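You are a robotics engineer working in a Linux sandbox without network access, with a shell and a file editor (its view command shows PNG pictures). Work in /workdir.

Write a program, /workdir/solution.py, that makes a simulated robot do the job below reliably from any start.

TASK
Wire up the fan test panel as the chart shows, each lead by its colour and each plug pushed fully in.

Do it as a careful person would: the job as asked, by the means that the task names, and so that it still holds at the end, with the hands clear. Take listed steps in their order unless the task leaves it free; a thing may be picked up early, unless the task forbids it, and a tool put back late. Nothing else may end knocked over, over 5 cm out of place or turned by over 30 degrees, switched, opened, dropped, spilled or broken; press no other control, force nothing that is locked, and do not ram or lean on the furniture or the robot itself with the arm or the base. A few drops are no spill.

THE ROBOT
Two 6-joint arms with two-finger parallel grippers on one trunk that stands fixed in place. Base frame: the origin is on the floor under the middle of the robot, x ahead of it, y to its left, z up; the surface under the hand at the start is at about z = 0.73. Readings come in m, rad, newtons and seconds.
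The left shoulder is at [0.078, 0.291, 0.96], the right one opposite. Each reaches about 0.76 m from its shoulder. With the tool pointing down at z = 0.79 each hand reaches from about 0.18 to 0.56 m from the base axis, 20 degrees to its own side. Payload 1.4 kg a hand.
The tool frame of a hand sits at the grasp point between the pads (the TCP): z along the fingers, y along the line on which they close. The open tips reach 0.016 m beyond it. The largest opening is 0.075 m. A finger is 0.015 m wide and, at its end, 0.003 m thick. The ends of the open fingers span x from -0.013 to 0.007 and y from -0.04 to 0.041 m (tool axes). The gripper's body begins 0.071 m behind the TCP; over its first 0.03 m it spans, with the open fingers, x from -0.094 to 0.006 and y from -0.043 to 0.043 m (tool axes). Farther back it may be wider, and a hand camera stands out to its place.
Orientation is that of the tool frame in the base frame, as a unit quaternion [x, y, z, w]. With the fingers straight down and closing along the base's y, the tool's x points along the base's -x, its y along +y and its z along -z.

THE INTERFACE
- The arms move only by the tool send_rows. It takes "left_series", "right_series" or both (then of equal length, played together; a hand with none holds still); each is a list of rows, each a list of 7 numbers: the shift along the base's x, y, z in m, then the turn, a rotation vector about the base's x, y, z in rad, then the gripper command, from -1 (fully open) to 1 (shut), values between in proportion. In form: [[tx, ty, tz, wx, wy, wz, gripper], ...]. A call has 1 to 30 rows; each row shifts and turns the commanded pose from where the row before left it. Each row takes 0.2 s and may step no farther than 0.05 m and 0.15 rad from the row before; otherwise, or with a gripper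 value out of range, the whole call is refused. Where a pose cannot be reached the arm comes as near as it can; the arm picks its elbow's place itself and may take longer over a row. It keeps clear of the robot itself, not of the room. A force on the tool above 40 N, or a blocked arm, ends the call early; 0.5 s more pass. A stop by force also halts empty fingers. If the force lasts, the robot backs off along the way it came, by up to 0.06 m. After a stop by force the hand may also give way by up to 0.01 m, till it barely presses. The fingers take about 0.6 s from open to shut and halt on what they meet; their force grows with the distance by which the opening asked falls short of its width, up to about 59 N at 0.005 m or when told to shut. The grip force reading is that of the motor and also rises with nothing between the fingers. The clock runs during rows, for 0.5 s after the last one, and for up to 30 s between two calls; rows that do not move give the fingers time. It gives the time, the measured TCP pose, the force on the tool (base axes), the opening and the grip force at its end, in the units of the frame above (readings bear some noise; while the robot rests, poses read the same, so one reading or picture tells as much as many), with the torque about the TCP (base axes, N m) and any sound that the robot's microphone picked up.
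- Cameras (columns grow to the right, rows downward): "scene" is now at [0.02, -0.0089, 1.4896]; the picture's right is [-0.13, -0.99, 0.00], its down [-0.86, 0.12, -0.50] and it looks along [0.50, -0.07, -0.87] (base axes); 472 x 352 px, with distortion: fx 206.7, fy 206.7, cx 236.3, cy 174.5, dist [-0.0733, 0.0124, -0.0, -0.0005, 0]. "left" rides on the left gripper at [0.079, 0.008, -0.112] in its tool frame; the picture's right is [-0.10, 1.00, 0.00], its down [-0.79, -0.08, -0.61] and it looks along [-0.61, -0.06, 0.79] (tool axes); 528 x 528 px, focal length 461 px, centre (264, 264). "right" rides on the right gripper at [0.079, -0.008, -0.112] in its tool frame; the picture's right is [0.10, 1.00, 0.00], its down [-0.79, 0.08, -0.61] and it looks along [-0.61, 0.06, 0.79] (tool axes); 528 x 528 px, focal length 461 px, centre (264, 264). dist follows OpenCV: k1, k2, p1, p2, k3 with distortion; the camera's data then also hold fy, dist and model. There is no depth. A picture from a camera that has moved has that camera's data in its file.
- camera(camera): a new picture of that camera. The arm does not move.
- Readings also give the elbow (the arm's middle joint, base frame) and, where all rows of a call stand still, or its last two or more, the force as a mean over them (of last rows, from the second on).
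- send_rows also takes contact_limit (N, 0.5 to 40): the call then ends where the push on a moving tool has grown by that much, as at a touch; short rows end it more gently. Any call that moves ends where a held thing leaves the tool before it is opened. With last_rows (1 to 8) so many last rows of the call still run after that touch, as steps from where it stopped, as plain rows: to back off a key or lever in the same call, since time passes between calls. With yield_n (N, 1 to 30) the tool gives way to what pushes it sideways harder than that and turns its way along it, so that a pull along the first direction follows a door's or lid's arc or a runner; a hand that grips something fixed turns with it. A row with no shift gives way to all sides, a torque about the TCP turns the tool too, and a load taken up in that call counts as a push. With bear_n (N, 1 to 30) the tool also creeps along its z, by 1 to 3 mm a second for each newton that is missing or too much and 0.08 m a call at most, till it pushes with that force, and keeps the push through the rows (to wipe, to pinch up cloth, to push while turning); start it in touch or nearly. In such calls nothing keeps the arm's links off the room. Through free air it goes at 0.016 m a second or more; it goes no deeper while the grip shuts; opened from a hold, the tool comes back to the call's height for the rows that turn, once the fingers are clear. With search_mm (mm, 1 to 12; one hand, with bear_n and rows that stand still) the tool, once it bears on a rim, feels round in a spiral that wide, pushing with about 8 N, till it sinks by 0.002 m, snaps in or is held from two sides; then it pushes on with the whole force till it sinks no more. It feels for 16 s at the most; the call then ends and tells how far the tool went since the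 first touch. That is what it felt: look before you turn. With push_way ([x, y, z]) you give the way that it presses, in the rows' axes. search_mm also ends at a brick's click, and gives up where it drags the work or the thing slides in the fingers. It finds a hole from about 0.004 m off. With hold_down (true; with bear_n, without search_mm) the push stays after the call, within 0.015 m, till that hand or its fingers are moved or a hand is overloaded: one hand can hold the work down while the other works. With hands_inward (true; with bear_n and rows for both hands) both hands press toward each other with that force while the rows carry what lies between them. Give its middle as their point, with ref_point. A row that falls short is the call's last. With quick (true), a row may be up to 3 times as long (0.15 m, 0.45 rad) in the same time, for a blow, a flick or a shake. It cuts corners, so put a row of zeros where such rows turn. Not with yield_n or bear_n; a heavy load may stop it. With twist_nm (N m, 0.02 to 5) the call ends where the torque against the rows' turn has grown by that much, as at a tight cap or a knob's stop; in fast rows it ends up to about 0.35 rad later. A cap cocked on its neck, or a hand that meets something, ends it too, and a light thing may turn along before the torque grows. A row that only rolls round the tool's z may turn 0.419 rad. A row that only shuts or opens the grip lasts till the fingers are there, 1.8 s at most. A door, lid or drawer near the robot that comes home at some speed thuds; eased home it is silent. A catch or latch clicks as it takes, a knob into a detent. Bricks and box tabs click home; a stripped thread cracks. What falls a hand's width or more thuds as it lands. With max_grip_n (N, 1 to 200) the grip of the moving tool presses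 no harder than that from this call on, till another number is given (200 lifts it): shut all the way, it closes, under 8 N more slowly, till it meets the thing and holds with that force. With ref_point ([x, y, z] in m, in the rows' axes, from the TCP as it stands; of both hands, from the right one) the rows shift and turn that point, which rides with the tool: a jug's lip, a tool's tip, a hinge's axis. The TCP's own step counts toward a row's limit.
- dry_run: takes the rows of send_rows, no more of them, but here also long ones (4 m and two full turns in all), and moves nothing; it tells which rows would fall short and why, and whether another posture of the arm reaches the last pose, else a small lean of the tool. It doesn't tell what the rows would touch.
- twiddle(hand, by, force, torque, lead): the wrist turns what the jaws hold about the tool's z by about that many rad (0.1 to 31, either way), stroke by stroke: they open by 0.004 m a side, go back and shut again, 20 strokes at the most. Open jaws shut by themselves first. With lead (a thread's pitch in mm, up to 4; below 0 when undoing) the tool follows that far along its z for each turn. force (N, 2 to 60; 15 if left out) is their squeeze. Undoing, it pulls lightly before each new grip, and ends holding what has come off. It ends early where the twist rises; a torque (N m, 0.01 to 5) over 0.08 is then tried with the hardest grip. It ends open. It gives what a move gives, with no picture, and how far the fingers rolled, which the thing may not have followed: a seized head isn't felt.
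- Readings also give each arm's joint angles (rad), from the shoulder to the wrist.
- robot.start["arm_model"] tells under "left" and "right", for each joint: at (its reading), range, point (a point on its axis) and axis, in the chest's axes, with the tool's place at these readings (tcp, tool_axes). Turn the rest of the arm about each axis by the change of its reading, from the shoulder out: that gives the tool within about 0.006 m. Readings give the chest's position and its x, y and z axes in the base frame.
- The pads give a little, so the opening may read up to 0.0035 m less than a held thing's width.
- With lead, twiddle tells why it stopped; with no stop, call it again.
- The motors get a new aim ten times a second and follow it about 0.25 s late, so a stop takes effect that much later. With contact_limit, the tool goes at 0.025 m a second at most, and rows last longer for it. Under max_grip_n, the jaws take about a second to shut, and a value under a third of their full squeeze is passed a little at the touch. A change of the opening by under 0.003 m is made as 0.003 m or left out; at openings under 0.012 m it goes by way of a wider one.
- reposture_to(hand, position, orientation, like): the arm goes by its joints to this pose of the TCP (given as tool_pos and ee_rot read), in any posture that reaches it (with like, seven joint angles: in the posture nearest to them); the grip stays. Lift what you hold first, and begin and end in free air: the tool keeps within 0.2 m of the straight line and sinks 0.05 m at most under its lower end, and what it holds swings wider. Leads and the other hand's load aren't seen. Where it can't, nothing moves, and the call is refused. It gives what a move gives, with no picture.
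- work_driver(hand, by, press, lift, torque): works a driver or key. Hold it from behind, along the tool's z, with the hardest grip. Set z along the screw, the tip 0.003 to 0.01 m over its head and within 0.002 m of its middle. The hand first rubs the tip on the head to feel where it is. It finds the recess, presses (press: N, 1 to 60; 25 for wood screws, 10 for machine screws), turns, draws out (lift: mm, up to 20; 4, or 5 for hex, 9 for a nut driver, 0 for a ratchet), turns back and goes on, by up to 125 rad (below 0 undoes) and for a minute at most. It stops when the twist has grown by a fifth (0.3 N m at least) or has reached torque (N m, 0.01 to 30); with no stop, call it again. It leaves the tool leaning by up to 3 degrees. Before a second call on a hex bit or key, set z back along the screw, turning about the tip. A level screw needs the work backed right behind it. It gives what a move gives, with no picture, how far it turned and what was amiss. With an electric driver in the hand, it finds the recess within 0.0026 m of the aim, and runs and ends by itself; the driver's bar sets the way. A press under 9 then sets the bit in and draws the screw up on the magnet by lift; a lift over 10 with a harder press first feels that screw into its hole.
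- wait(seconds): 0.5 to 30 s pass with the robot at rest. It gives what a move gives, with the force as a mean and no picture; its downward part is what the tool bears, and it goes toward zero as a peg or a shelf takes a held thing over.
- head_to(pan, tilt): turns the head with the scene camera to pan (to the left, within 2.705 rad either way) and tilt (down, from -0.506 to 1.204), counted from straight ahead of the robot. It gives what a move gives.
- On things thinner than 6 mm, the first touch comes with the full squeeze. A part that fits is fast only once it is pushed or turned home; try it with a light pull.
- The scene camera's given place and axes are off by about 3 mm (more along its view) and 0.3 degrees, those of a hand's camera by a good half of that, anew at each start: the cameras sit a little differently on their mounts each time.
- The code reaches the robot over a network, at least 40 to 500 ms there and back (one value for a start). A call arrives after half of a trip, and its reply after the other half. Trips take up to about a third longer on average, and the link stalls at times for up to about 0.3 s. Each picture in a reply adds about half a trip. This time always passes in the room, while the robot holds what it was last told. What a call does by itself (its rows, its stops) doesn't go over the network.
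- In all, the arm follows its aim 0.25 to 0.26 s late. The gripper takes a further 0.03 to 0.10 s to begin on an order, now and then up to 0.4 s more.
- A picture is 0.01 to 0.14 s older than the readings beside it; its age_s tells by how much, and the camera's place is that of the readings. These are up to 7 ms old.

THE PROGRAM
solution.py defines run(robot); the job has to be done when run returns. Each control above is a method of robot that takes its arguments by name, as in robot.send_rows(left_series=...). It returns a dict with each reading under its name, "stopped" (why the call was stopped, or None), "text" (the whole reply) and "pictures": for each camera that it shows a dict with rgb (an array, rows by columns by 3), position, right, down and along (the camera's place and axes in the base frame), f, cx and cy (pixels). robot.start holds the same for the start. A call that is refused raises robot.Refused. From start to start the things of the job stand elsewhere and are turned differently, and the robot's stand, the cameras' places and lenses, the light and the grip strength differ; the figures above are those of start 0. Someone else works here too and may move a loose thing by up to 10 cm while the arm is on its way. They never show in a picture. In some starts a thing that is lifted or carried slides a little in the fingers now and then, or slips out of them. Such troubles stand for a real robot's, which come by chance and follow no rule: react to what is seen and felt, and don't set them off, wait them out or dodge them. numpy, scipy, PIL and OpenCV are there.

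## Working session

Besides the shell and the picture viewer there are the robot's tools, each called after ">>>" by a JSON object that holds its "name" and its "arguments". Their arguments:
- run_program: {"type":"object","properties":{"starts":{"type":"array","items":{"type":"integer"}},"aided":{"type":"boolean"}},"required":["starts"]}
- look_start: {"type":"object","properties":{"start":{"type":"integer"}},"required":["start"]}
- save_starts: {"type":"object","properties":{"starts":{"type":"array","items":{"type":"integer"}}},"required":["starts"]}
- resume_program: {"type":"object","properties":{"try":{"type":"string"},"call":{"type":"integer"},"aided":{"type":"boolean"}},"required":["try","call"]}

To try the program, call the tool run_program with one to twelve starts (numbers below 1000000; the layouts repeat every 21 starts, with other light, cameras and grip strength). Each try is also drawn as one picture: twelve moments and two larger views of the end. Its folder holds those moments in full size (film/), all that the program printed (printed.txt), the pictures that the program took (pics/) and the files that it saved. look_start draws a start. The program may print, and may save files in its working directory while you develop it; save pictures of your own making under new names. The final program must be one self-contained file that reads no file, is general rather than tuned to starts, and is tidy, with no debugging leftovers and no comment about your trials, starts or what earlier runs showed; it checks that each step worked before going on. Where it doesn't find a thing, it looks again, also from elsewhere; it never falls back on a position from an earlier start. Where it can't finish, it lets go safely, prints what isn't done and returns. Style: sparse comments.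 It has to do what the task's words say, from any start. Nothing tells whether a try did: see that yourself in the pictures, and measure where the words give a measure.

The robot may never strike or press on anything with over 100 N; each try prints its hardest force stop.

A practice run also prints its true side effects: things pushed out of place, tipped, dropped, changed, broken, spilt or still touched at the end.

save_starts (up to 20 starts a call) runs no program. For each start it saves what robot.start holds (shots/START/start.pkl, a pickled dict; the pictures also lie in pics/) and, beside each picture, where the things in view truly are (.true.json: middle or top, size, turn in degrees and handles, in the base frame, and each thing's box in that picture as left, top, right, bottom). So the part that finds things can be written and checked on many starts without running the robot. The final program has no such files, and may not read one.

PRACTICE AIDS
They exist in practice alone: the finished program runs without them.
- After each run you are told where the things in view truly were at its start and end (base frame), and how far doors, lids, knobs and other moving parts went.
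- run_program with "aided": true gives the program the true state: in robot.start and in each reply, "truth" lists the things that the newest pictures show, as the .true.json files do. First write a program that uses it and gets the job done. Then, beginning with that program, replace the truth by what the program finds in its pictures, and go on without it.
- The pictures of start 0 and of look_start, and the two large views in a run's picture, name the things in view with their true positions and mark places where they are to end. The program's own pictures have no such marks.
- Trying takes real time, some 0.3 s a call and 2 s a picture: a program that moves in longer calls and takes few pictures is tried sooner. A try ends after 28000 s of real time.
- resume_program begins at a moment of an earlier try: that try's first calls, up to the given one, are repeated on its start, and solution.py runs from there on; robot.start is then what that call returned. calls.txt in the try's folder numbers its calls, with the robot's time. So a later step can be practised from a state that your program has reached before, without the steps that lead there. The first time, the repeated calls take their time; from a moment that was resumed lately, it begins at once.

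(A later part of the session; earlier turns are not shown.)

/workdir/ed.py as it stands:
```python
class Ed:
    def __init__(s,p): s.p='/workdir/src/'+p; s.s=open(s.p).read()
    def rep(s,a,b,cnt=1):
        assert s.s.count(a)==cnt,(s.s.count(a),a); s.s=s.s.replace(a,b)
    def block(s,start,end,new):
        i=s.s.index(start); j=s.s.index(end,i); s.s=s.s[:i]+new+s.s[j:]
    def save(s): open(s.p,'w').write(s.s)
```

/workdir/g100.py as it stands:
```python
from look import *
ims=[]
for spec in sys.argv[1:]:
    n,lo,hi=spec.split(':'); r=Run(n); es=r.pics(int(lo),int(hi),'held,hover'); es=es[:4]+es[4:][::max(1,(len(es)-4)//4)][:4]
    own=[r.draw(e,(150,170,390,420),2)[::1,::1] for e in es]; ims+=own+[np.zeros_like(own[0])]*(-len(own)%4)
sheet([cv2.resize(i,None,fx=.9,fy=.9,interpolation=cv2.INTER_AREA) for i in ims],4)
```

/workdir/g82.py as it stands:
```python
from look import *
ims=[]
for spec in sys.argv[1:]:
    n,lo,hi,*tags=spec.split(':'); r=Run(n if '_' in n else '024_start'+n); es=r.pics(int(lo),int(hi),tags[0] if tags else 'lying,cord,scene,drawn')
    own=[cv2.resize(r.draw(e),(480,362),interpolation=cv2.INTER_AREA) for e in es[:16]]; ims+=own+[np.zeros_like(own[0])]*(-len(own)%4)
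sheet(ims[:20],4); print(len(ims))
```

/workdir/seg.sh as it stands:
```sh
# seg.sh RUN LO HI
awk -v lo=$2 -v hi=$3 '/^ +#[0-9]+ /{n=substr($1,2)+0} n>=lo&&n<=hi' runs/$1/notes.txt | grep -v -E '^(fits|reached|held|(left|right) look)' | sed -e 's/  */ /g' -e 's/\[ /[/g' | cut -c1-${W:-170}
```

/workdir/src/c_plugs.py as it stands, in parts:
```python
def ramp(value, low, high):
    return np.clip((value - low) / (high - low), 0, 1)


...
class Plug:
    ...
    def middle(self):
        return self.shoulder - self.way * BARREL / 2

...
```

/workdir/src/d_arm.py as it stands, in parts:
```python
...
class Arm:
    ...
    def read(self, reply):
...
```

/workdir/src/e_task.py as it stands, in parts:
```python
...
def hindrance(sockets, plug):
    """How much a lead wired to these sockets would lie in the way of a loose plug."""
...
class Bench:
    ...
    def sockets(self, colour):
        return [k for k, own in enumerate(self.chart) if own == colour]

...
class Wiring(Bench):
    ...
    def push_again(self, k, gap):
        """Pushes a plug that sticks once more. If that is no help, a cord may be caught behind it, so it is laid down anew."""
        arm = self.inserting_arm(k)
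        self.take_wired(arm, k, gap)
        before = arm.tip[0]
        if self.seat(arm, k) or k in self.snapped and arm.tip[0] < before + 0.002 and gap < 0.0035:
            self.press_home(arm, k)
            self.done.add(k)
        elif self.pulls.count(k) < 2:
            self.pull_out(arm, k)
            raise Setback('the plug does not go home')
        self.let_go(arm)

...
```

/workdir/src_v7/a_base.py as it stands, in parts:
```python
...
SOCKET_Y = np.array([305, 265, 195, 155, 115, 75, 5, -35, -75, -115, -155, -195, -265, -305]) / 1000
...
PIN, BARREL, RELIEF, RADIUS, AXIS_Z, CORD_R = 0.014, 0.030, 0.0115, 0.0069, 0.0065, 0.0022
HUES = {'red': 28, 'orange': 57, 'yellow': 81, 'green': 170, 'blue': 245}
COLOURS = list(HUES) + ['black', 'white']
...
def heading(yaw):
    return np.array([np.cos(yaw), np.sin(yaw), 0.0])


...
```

View /workdir/v/a.png

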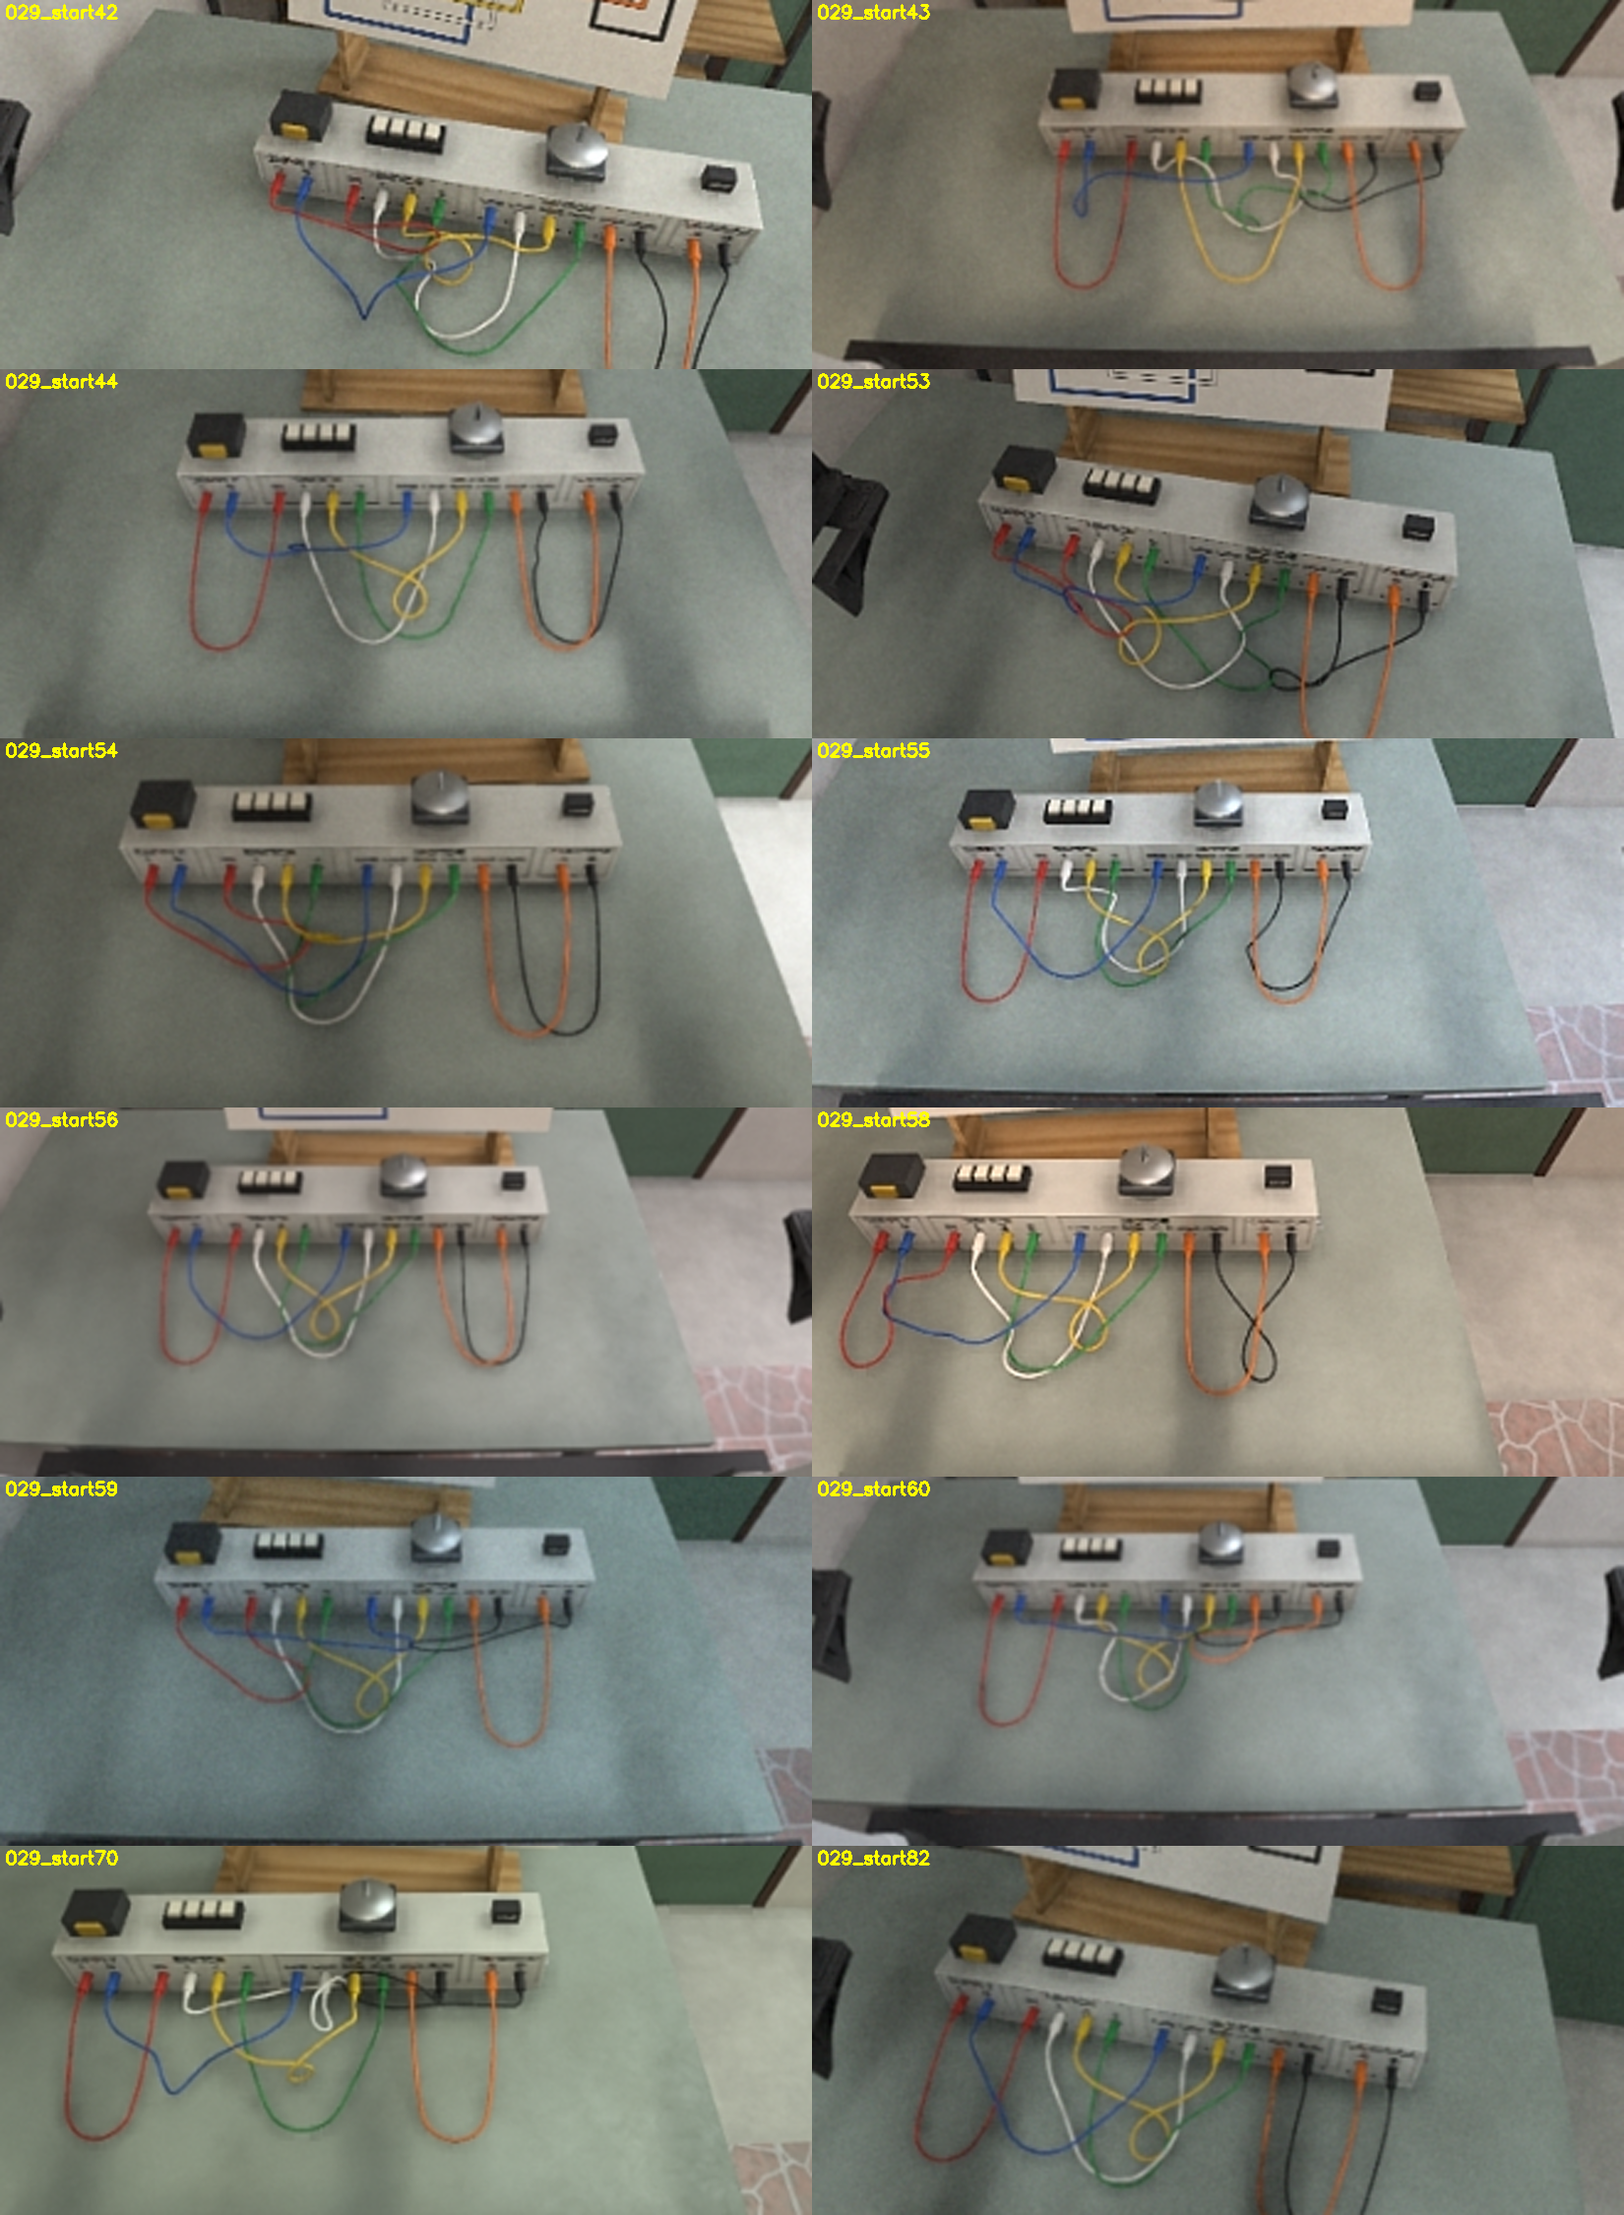

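```bash
cd /workdir && python3 g82.py 029_start59:350:440:lying,scene,drawn,spot,cord,held 029_start60:320:440:lying,scene,drawn,spot,cord && W=140 sh seg.sh 029_start59 360 378 | grep -v '^ #'; W=140 sh seg.sh 029_start60 333 348 | grep -v '^ #'
```

```text
32
 right at [-117.19 -230.86 18.23] lag [-1.7 14.18 15.86 -22.73 0.57 -3.7 ] F [-2.4 -1. 5.1] w 26.300 
 right at [-115.5 -229.74 18.38] lag [-2.98 14.23 16.22 -15.47 -0.89 -5.74] F [0.7 0. 3.9] w 11.800 
 right at [-129.19 -211.11 82.66] lag [2.92 -16.12 -15.98 11.71 -0.89 5.44] F [0.3 -0.8 -2.5] w 11.800 
HOIST blue [-100. -135. 6.5]
 right at [-124.66 -226.66 164.27] lag [-8.81 -19.62 11.92 -10.32 -13.29 -16.24] F [5.6 4.8 -0.6] w 11.800 
 right at [-122.29 -243.01 246.47] lag [-11.73 -10.33 -22.84 13.43 -15.78 -15.78] F [2.6 0.8 -1. ] w 11.800 
 right at [-121.14 -241.99 320.01] lag [-0.18 -19.13 -8.37 0.32 2.57 -10.99] F [3.8 0.3 -0.5] w 11.800 
 right at [-121.74 -242.31 392.71] lag [-1.11 -10.58 -20.46 7.62 -0.01 -11.38] F [-1.6 -1.9 -6.1] w 11.800 
 right at [-96.21 -187.52 463.26] lag [-0.11 9.07 -19.65 0.77 4.08 3.07] F [-4. -4.3 -8.1] w 11.800 
 right at [-114.74 -135.7 399.84] lag [5.56 -8.92 2.68 -1.86 1.73 8.11] F [0.4 -0.7 -1.4] w 11.800 
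 right at [-159.02 -134.9 329.2 ] lag [5.09 -16.09 10.7 -6.51 -7.86 8.23] F [3.3 3.7 1.7] w 11.800 
 right at [-164.86 -135.27 262.66] lag [-5.2 7.11 8.63 -8.85 -7.88 3.41] F [-0.2 0.7 1.9] w 11.800 
 right at [-169.02 -135.42 197.64] lag [-8.27 4.45 9.93 -5.66 -18.92 3.07] F [-0.6 1.5 2.3] w 11.800 
 right at [-135.65 -64.1 141.04] lag [3.66 11.23 -1.72 -22.96 2.53 6.13] F [-5.3 -6.6 -0.1] w 11.800 
 right at [-102.6 7.76 80.12] lag [1.59 11.51 -14.93 7.94 0.41 1.74] F [-5.3 -7. 0.1] w 11.800 
 right at [-84.65 8.49 56.43] lag [-9.13 11.1 -4.8 -16.69 -11.87 -10.35] F [-3.1 -1.6 0.7] w 11.800 
 right at [-54.25 3.05 45.87] lag [-7.37 11.02 -5.53 -1.15 -10.56 -11.25] F [-6. -6.1 0.4] w 11.800 
steer [-7.29 -2.24 -6.32] error [0.23 1.61]
 right at [-44.16 1.97 50.47] lag [4.27 7.89 11.63 9.65 -15.55 -6.22] F [-11. -6. 0.1] w 11.800 
 left at [-166.88 -264.84 20.38] lag [-0.47 30.71 2.19 -22.93 2. -2.4 ] F [-4.2 5.2 3.1] w 25.700 
 left at [-166.28 -264.56 20.66] lag [3.9 27.9 -3.47 -33.05 2.31 -3.56] F [-5.1 7.7 4.7] w 25.700 
 left at [-166.24 -264.64 20.64] lag [1.41 27.59 9.01 -30.75 -0.2 -0.87] F [-1.3 2.2 6.8] w 25.700 
 left at [-168.08 -265.78 20.36] lag [0.62 26.72 9.38 -30.78 12.06 -4.94] F [-0.5 1.6 4. ] w 11.700 
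 left at [-179.55 -241.99 84.09] lag [0.76 -15.85 -9.08 -8.98 1.63 -2.8 ] F [-0.6 1.6 -3.7] w 11.700 
HOIST blue [-100. -75. 6.5]
 left at [-160.04 -205.69 138.79] lag [-1.89 -11.36 -7.71 -2.81 10.49 10.27] F [-1.7 2.4 -3.7] w 11.700 
 left at [-139.78 -175.53 194.3 ] lag [-3.11 -23.77 7.77 -11.18 12.23 8.88] F [-1.7 0.4 -3.6] w 11.700 
 left at [-122.16 -143.88 246.06] lag [-6.04 5.63 1.01 -4.97 15.83 4.9 ] F [-7.4 9.3 -4.4] w 11.700 
 left at [-122.63 -142.88 334.36] lag [6. -30.67 25.74 -30.75 20.84 -11.97] F [-3.1 5.9 -5.3] w 11.700 
 left at [-122.22 -143.87 415.32] lag [3.98 -31.53 16.72 -42.33 17.38 -15.79] F [2.8 -3.1 0.7] w 11.700 
 left at [-115.56 -77.07 373.98] lag [2.46 -23.97 27.43 -25.69 -1.03 -3.58] F [5.8 -5.8 4.5] w 11.700 
 left at [-162.21 -75.01 329.43] lag [3.6 -8.03 5.1 -12.24 1.17 -0.79] F [1.6 0. -1.4] w 11.700 
 left at [-166.14 -72.79 262.95] lag [-2.51 13.75 3.04 -12.34 -2.6 4.76] F [-4.1 3.4 -1. ] w 11.700 
 left at [-171.1 -75.06 199.33] lag [-7.81 9.86 12.72 -15.46 -7.23 4.31] F [2.4 -3.2 1.9] w 11.700 
 left at [-137.06 -33.24 140.7 ] lag [-0.42 12.65 8.1 -20.9 -5.37 -7.17] F [-3.3 0. 1.6] w 11.700 
```

View /workdir/v/a.png

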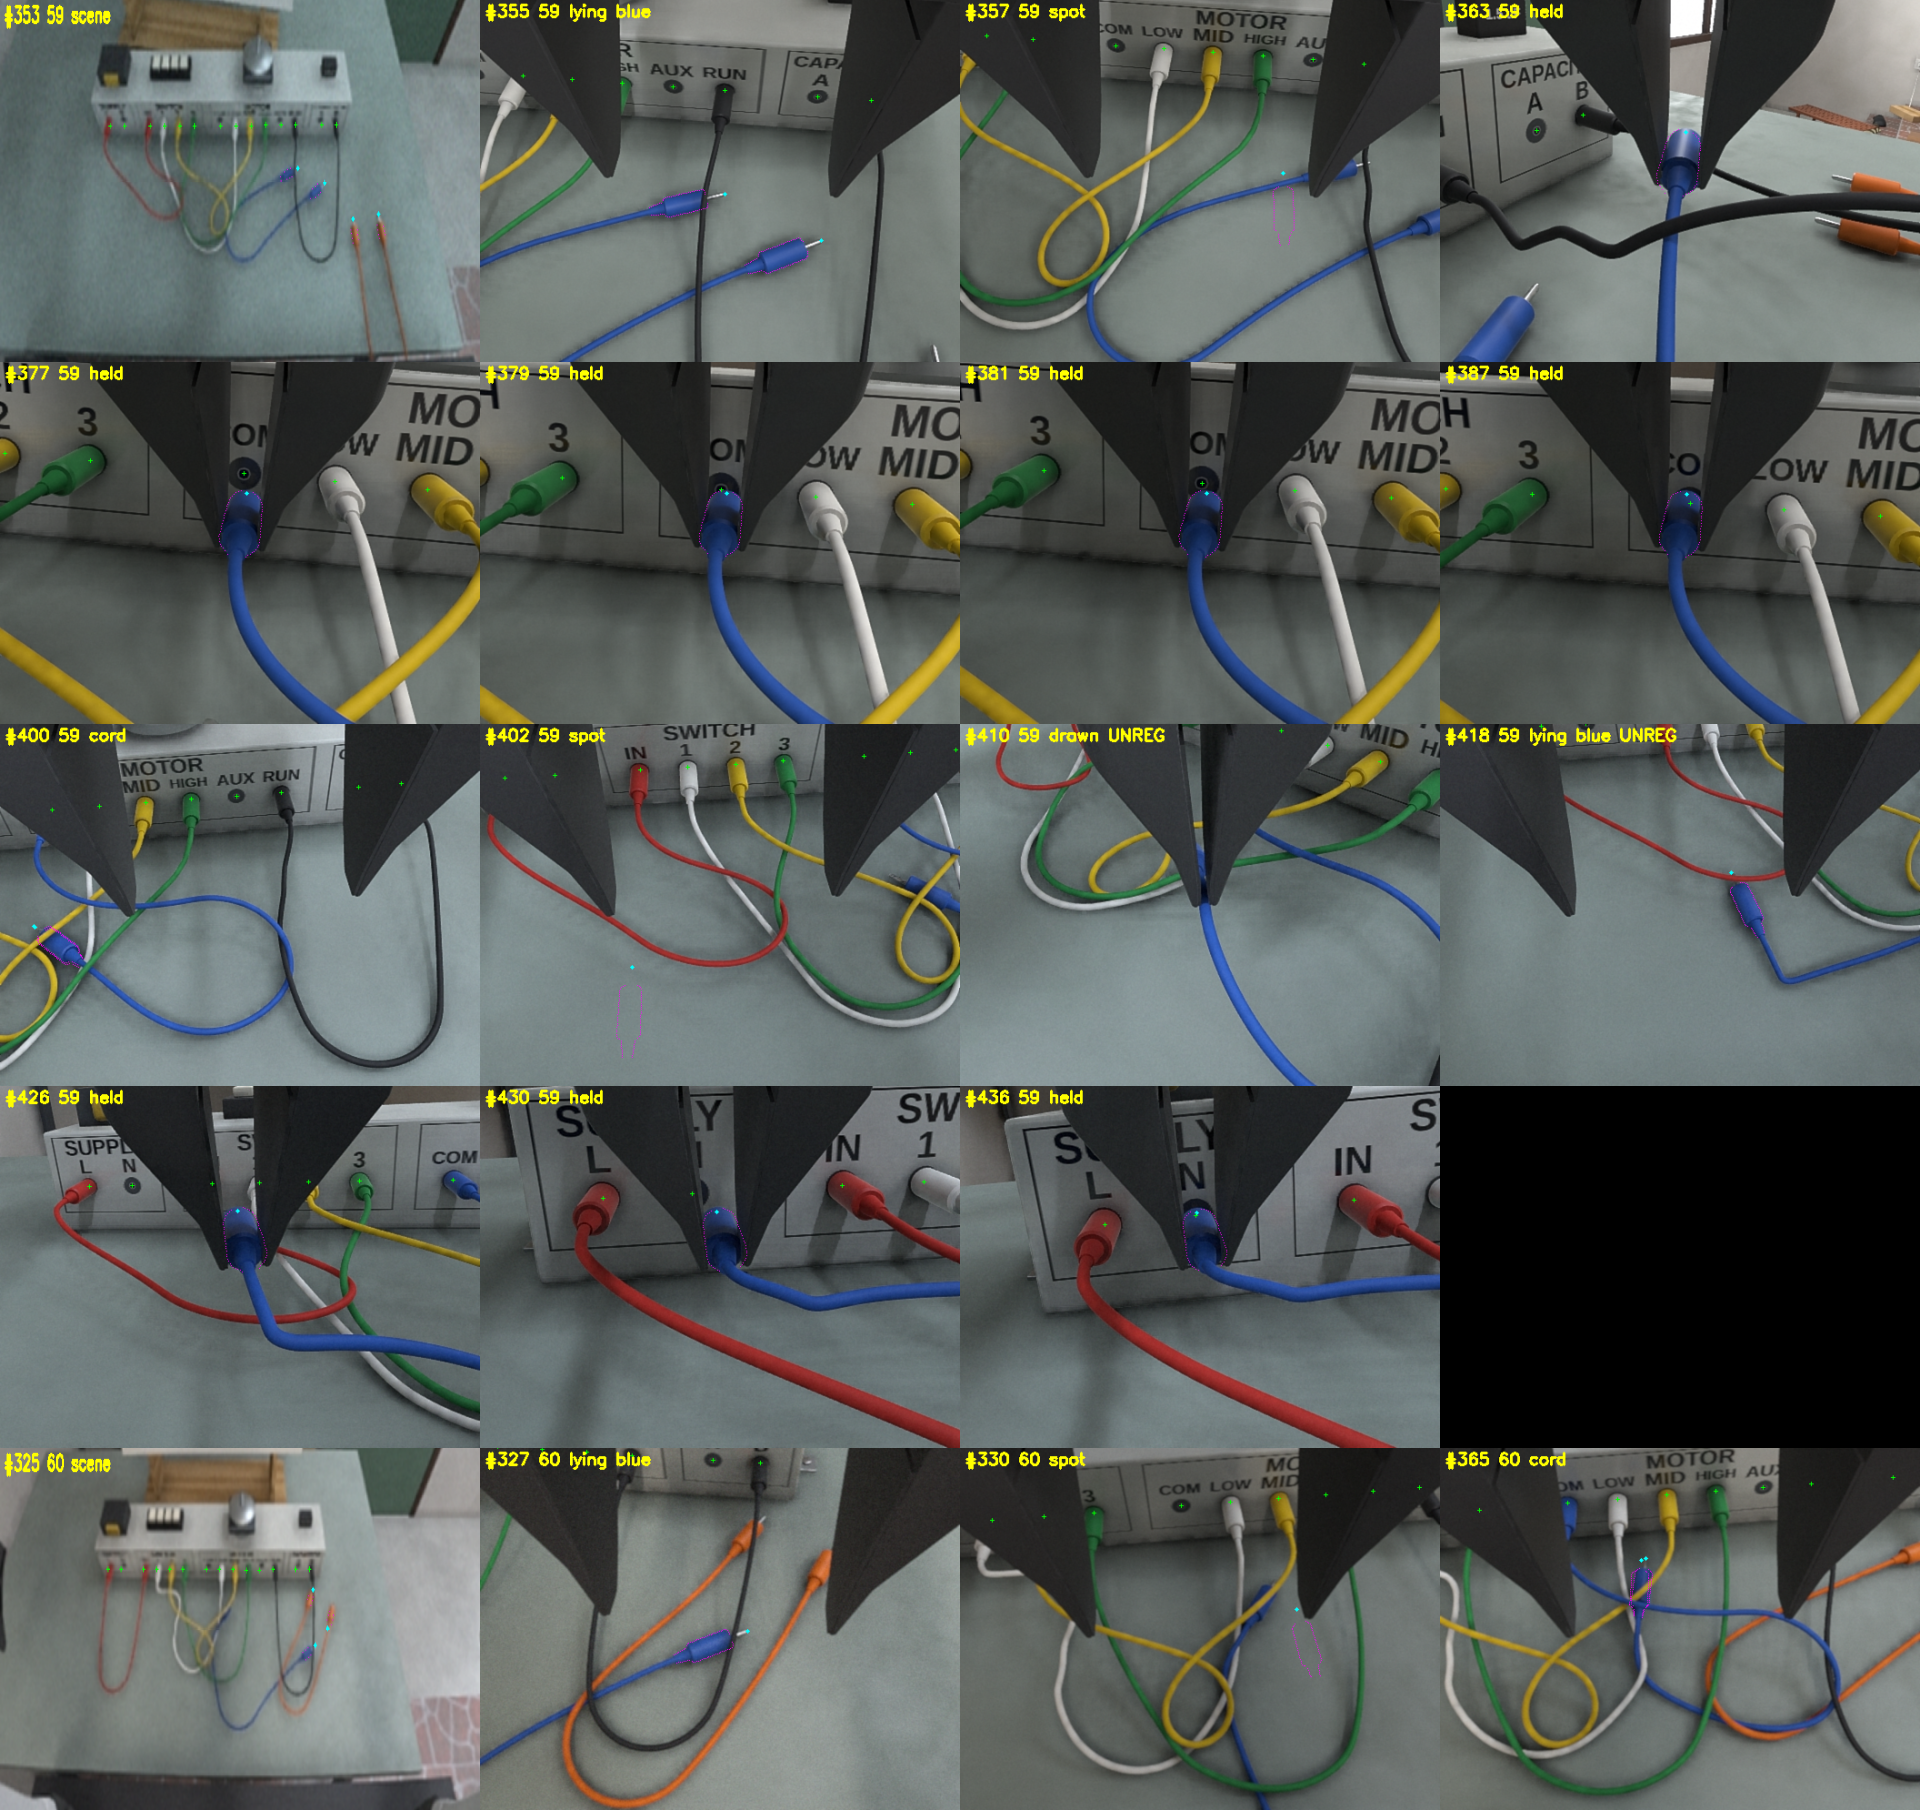

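```bash
cd /workdir && python3 - <<'E'
from ed import Ed
e=Ed('e_task.py')
e.block("    def traps(self, wired, colour):","    def can_insert",'''    def apart(self, one, other):
        return abs(SOCKET_Y[self.sockets(one)].mean() - SOCKET_Y[self.sockets(other)].mean())

    def traps(self, wired, colour):
        """Whether a wired lead lies over another one that is too short to reach its own sockets if they link."""
        own = SOCKET_Y[self.sockets(wired)]
        return self.apart(wired, colour) > 0.33 and any(own.min() - 0.03 < plug.middle[1] < own.max() + 0.03 for plug in self.places[colour][:2])

    def overlapped(self, lower, upper):
        """Whether a lead's plugs alternate with those of the next one to the right, which is taken to lie on top."""
        plugs = sorted(self.places[lower][:2] + self.places[upper][:2], key=lambda plug: -plug.middle[1])
        return [plug.colour for plug in plugs] == [lower, upper] * 2

    def order(self):
        """The leads in the order in which they get least in each other's way. Black and white are hard to see in a heap."""
        def cost(first, later):
            way = [plug.middle[1] for plug in self.places[first][:2]] + list(SOCKET_Y[self.sockets(first)])
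            link = 4 * self.overlapped(first, later) * ramp(self.apart(first, later), 0.2, 0.3)
            return link + (1 if later in HUES else 3) * (self.traps(first, later) + sum(
                hindrance(self.sockets(first), plug) + 0.2 * (min(way) < plug.middle[1] < max(way)) for plug in self.places[later][:2]))

        costs = {pair: cost(*pair) for pair in itertools.permutations(COLOURS, 2)}
        self.costs = costs  # dev
        return min(itertools.permutations(COLOURS), key=lambda order: sum(map(costs.get, itertools.combinations(order, 2))))

''')
e.save()
E
cat > g104.py <<'E'
from look import *
import re
L1={'yellow':'Y','red':'R','green':'G','black':'K','white':'W','blue':'B','orange':'O'}
rows=[]
for d in sorted(glob.glob('runs/02[459]_*')):
    s=int(d.split('start')[1]); L=open(d+'/notes.txt').read().split('\n'); out={}
    for l in L[:40]:
        w=l.split()
        if w and w[0] in L1 and w[0] not in out:
            ps=[[float(x) for x in m.split()] for m in re.findall(r'\[([^\]]*)\]',l)]
            out[w[0]]=[Plug(w[0],np.array([p[0]/1000,p[1]/1000,AXIS_Z])+heading(np.radians(p[2]))*BARREL/2,heading(np.radians(p[2])),p[3]) for p in ps]
    old=[l for l in L if l.startswith('ORDER')][0]
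    j=Wiring.__new__(Wiring); j.places=out; j.chart='red blue red white yellow green blue white yellow green orange black orange black'.split()
    o=j.order(); old=''.join(L1[c] for c in eval(old[6:])); new=''.join(L1[c] for c in o)
    rows.append((s%21,s,old,new,[L1[a]+L1[b] for a in L1 for b in L1 if a!=b and j.overlapped(a,b)],'KW %.1f WK %.1f'%(j.costs['black','white'],j.costs['white','black'])))
for r in sorted(rows):
    if r[4] or r[2]!=r[3]: print(*r)
E
python3 g104.py
```

```text
1 22 KWGRYBO WKGRYBO ['KW'] KW 5.6 WK 2.6
1 43 KWGRYBO WKGRYBO ['KW'] KW 5.8 WK 2.4
3 24 KWGYRBO KWOGYRB ['BO'] KW 2.5 WK 6.3
5 26 KRWGYBO KRWGYBO ['GR'] KW 1.4 WK 4.2
7 28 KWGRYBO WKGRYBO ['KW'] KW 5.7 WK 2.4
7 49 KWGRYBO WKGRYBO ['KW'] KW 5.7 WK 2.4
7 70 KWGRYBO WKGRYBO ['KW'] KW 5.7 WK 2.5
8 29 KRWGYBO KRWGYBO ['GK'] KW 3.0 WK 4.9
8 50 KRWGYBO KRWGYBO ['GK'] KW 3.1 WK 4.9
10 31 KRWGYBO RWBKOGY ['KW'] KW 5.6 WK 2.5
11 32 KRWGYBO KRWGYBO ['KG'] KW 1.2 WK 5.3
11 53 KRWGYBO KRWGYBO ['KG'] KW 1.2 WK 5.0
12 33 KWGYRBO KRWGYBO ['YR', 'WB'] KW 2.0 WK 4.6
12 54 KWGYRBO KRWGYBO ['YR', 'GK', 'WB'] KW 1.8 WK 4.7
18 39 KWGRYBO KWGRYBO ['RG'] KW 1.7 WK 5.6
18 60 KWGRYBO KWGRYBO ['RG'] KW 1.8 WK 5.5
```

```bash
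cd /workdir && for w in 1.5 2 2.5; do sed -i -E "s/link = [0-9.]+ \* self.overlapped/link = $w * self.overlapped/" src/e_task.py; echo "w=$w"; python3 g104.py | awk '$3!=$4'; done
```

```text
w=1.5
1 22 KWGRYBO WKGRYBO ['KW'] KW 3.1 WK 2.6
1 43 KWGRYBO WKGRYBO ['KW'] KW 3.3 WK 2.4
7 28 KWGRYBO WKGRYBO ['KW'] KW 3.2 WK 2.4
7 49 KWGRYBO WKGRYBO ['KW'] KW 3.2 WK 2.4
7 70 KWGRYBO WKGRYBO ['KW'] KW 3.2 WK 2.5
10 31 KRWGYBO RWBKOGY ['KW'] KW 3.1 WK 2.5
w=2
1 22 KWGRYBO WKGRYBO ['KW'] KW 3.6 WK 2.6
1 43 KWGRYBO WKGRYBO ['KW'] KW 3.8 WK 2.4
7 28 KWGRYBO WKGRYBO ['KW'] KW 3.7 WK 2.4
7 49 KWGRYBO WKGRYBO ['KW'] KW 3.7 WK 2.4
7 70 KWGRYBO WKGRYBO ['KW'] KW 3.7 WK 2.5
10 31 KRWGYBO RWBKOGY ['KW'] KW 3.6 WK 2.5
w=2.5
1 22 KWGRYBO WKGRYBO ['KW'] KW 4.1 WK 2.6
1 43 KWGRYBO WKGRYBO ['KW'] KW 4.3 WK 2.4
7 28 KWGRYBO WKGRYBO ['KW'] KW 4.2 WK 2.4
7 49 KWGRYBO WKGRYBO ['KW'] KW 4.2 WK 2.4
7 70 KWGRYBO WKGRYBO ['KW'] KW 4.2 WK 2.5
10 31 KRWGYBO RWBKOGY ['KW'] KW 4.1 WK 2.5
```

```bash
cd /workdir && sed -i -E "s/link = [0-9.]+ \* self.overlapped/link = 2 * self.overlapped/; /self.costs = costs/d; s/and gap < 0.0035:/and gap < 0.0028:/" src/e_task.py && f(){ echo "== $1 $2"; W=130 sh seg.sh $1 $2 $3 | grep -E '^(hover|touch|test|seat|SLID|SETBACK|STUCK|PLAN)' | cut -c1-110; }; f 029_start44 237 266; f 029_start82 136 200; f 029_start43 275 300; grep -B1 "sits badly" runs/029*/notes.txt | grep fits; grep STUCK runs/029*/notes.txt
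```

```text
== 029_start44 237
PLAN green [-123.44 -184.78 6.61] -84.854 HIGH try 0 cover 0.178
hover 0.852 [-0.42 -1.11 -0.11] 6.382 tilt 10.783
hover 0.967 [0.73 -0.89 0. ] 0.349 tilt 10.958
touch [0.64 1.15 -0.31]
test HIGH touched 0.638 tip [4.08 0.24 -3.54] False
STUCK [2.66 1.8 -2.76]
seat 23 tip [4.77 1.63 -2.39] 
seat 21 tip [5.08 0.58 -2.41] 
seat 27 tip [4.85 0.09 -1.79] 
seat 22 tip [4.53 0.21 -2.08] 
SETBACK the plug did not go in
== 029_start82 136
PLAN green [-119.59 73.66 6.2 ] -16.815 HIGH try 0 cover 0.500
hover 0.984 [-0.46 0.26 0.3 ] -0.703 tilt -0.000
touch [2.94 1.11 1.03]
test HIGH touched 2.493 tip [1.52 -0.28 0.38] False
touch [1.55 2.35 -0.11]
touch [1.47 -2. 0.01]
touch [1.52 0.63 -0.18]
test HIGH touched 1.517 tip [0.15 -0.53 -1.99] False
touch [1.08 2.09 2.73]
touch [1.18 1.71 -1.28]
test HIGH touched 0.724 tip [-0.01 0.65 -0.88] False
touch [1.47 0.33 3.85]
== 029_start43 275
touch [1.29 1.32 -0.82]
test 3 touched 1.289 tip [5.41 -1.06 -5.16] False
seat 23 tip [5.92 -0.93 -5.75] 
seat 21 tip [6.27 -1.11 -5.18] 
seat 27 tip [5.95 -1.36 -5.02] 
seat 22 tip [6.07 -1.17 -5.33] 
seat 31 tip [6.37 -1.14 -5.11] 
SETBACK the plug did not go in
runs/029_start43/notes.txt-fits 0.513 0.614 [-1.43 -0.77  4.98]
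runs/029_start55/notes.txt-fits 0.483 0.486 [ 0.7  -0.58  1.29]
runs/029_start59/notes.txt-fits 0.375 0.379 [ 0.99 -1.05 -0.41]
runs/029_start60/notes.txt-fits None None None
runs/029_start44/notes.txt:STUCK [ 2.66  1.8  -2.76]
runs/029_start53/notes.txt:STUCK [ 2.72 -4.25  0.6 ]
runs/029_start55/notes.txt:STUCK [ 2.47 -1.61  2.97]
runs/029_start59/notes.txt:STUCK [ 2.32 -3.24  3.06]
```

```bash
cd /workdir && python3 g100.py 029_start44:237:262 029_start82:136:160 029_start55:205:226 029_start59:171:183 029_start60:496:506
```

```text
(no output)
```

View /workdir/v/a.png

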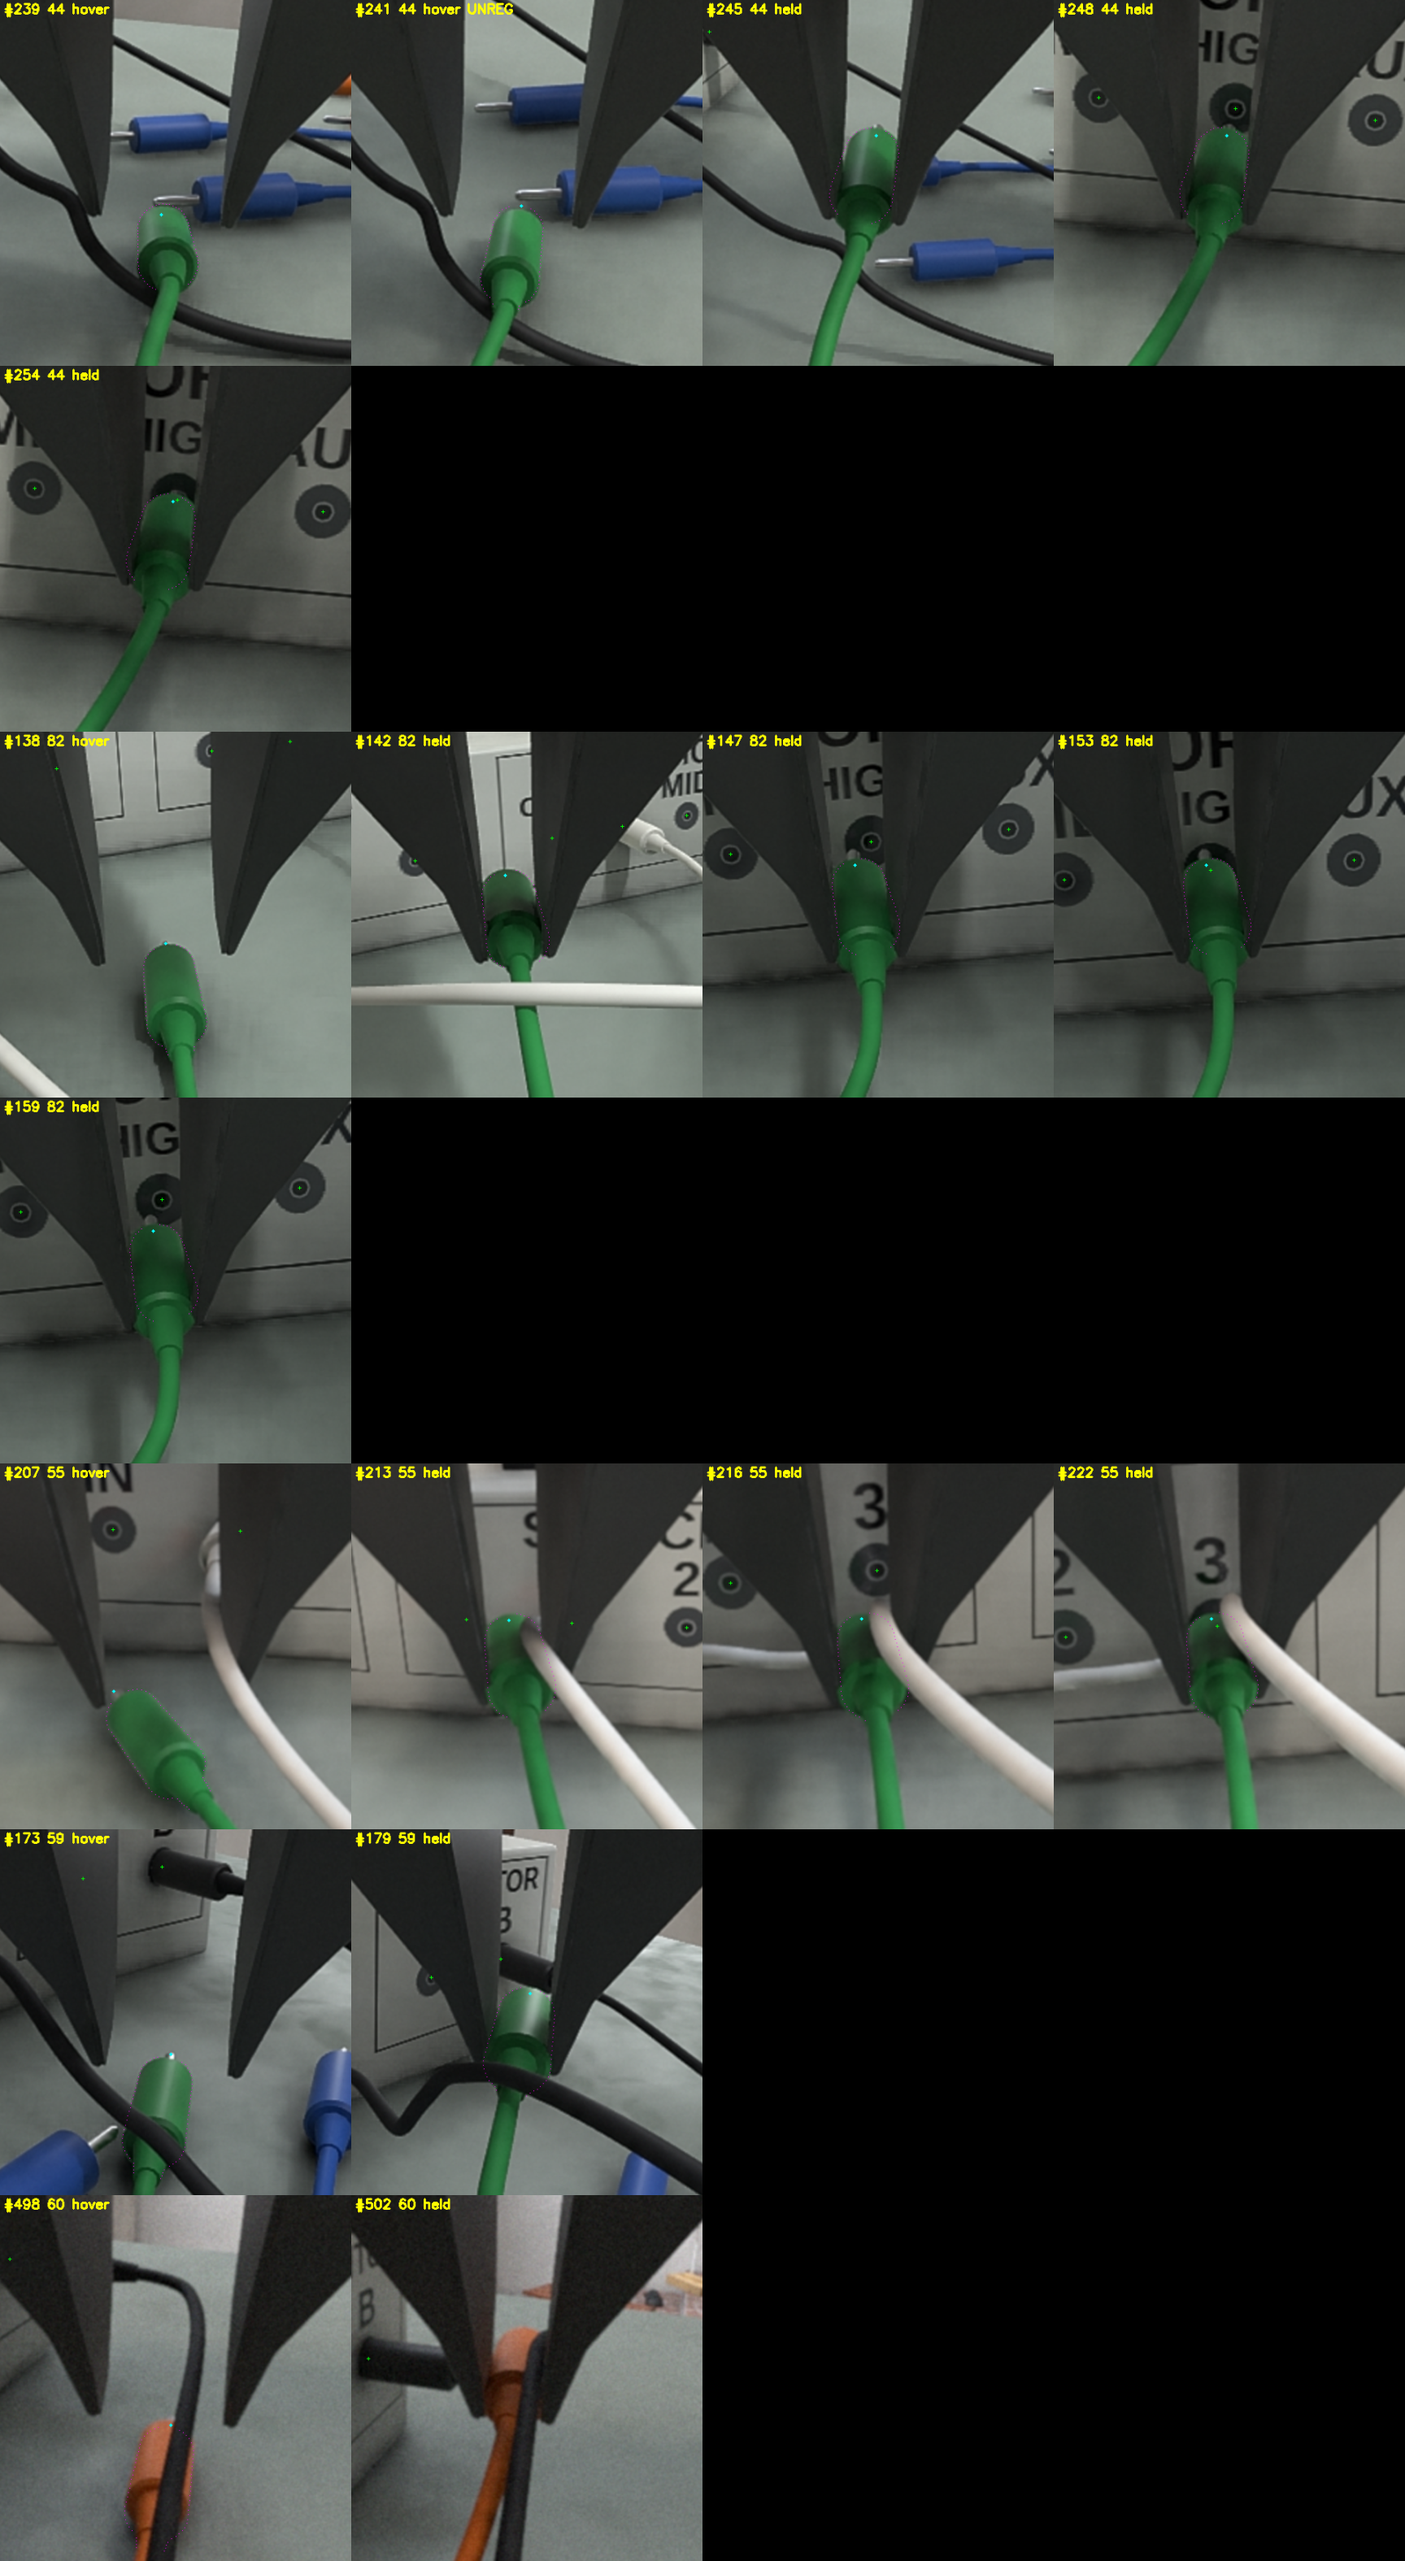

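```bash
cd /workdir && for s in 53 55 59; do grep -E '^(touch|test|seat|STUCK|RESULT)' runs/029_start$s/notes.txt | grep -B2 -A4 STUCK | sed 's/  */ /g'; echo; done; W=130 sh seg.sh 029_start82 140 215 | grep -E '^(touch|test|slide|SETBACK)' | cut -c1-100 | tail -22
```

```text
touch [0.99 0.05 1.08]
test HIGH touched 2.553 tip [ 5.44 -2.06 -1.3 ] False
STUCK [ 2.72 -4.25 0.6 ]
seat 23 tip [10.57 -2.18 0.21] snap
RESULT HIGH True
touch [-1.82 1.55 -2.23]
test 3 touched -0.673 tip [ 6.56 -2.24 1.63] False

touch [-0.31 0. 1.91]
test HIGH touched 1.991 tip [ 5.01 -0.85 3.04] False
STUCK [ 2.47 -1.61 2.97]
seat 23 tip [ 9.78 -0.39 1.19] snap
RESULT HIGH True
touch [ 4.86 -0.34 0.66]
test 3 touched 4.856 tip [ 9.25 -0.52 -0.34] False

touch [3.71 0.02 1.08]
test MID touched 3.241 tip [ 6.16 -1.43 2.53] False
STUCK [ 2.32 -3.24 3.06]
seat 23 tip [10.77 -0.51 2.32] snap
RESULT MID True
touch [ 4.32 -0.33 0.29]
test IN touched 4.318 tip [ 7.66 -1.13 3.06] False

touch [1.55 2.35 -0.11]
touch [1.47 -2. 0.01]
touch [1.52 0.63 -0.18]
slide 1.517 -0.182
test HIGH touched 1.517 tip [0.15 -0.53 -1.99] False
touch [1.08 2.09 2.73]
touch [1.18 1.71 -1.28]
slide 1.176 -1.281
slide 0.724 -0.943
test HIGH touched 0.724 tip [-0.01 0.65 -0.88] False
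touch [1.47 0.33 3.85]
slide 1.473 3.849
slide 1.157 4.119
slide 1.047 3.917
slide 1.079 3.924
slide 1.035 3.827
slide 1.086 1.957
test HIGH touched 1.110 tip [0.03 0.86 1.76] False
touch [1.33 2.3 -0.38]
touch [1.29 -1.72 0.71]
slide 1.287 0.710
test HIGH touched 1.287 tip [0.4 -3.1 -0.13] False
```

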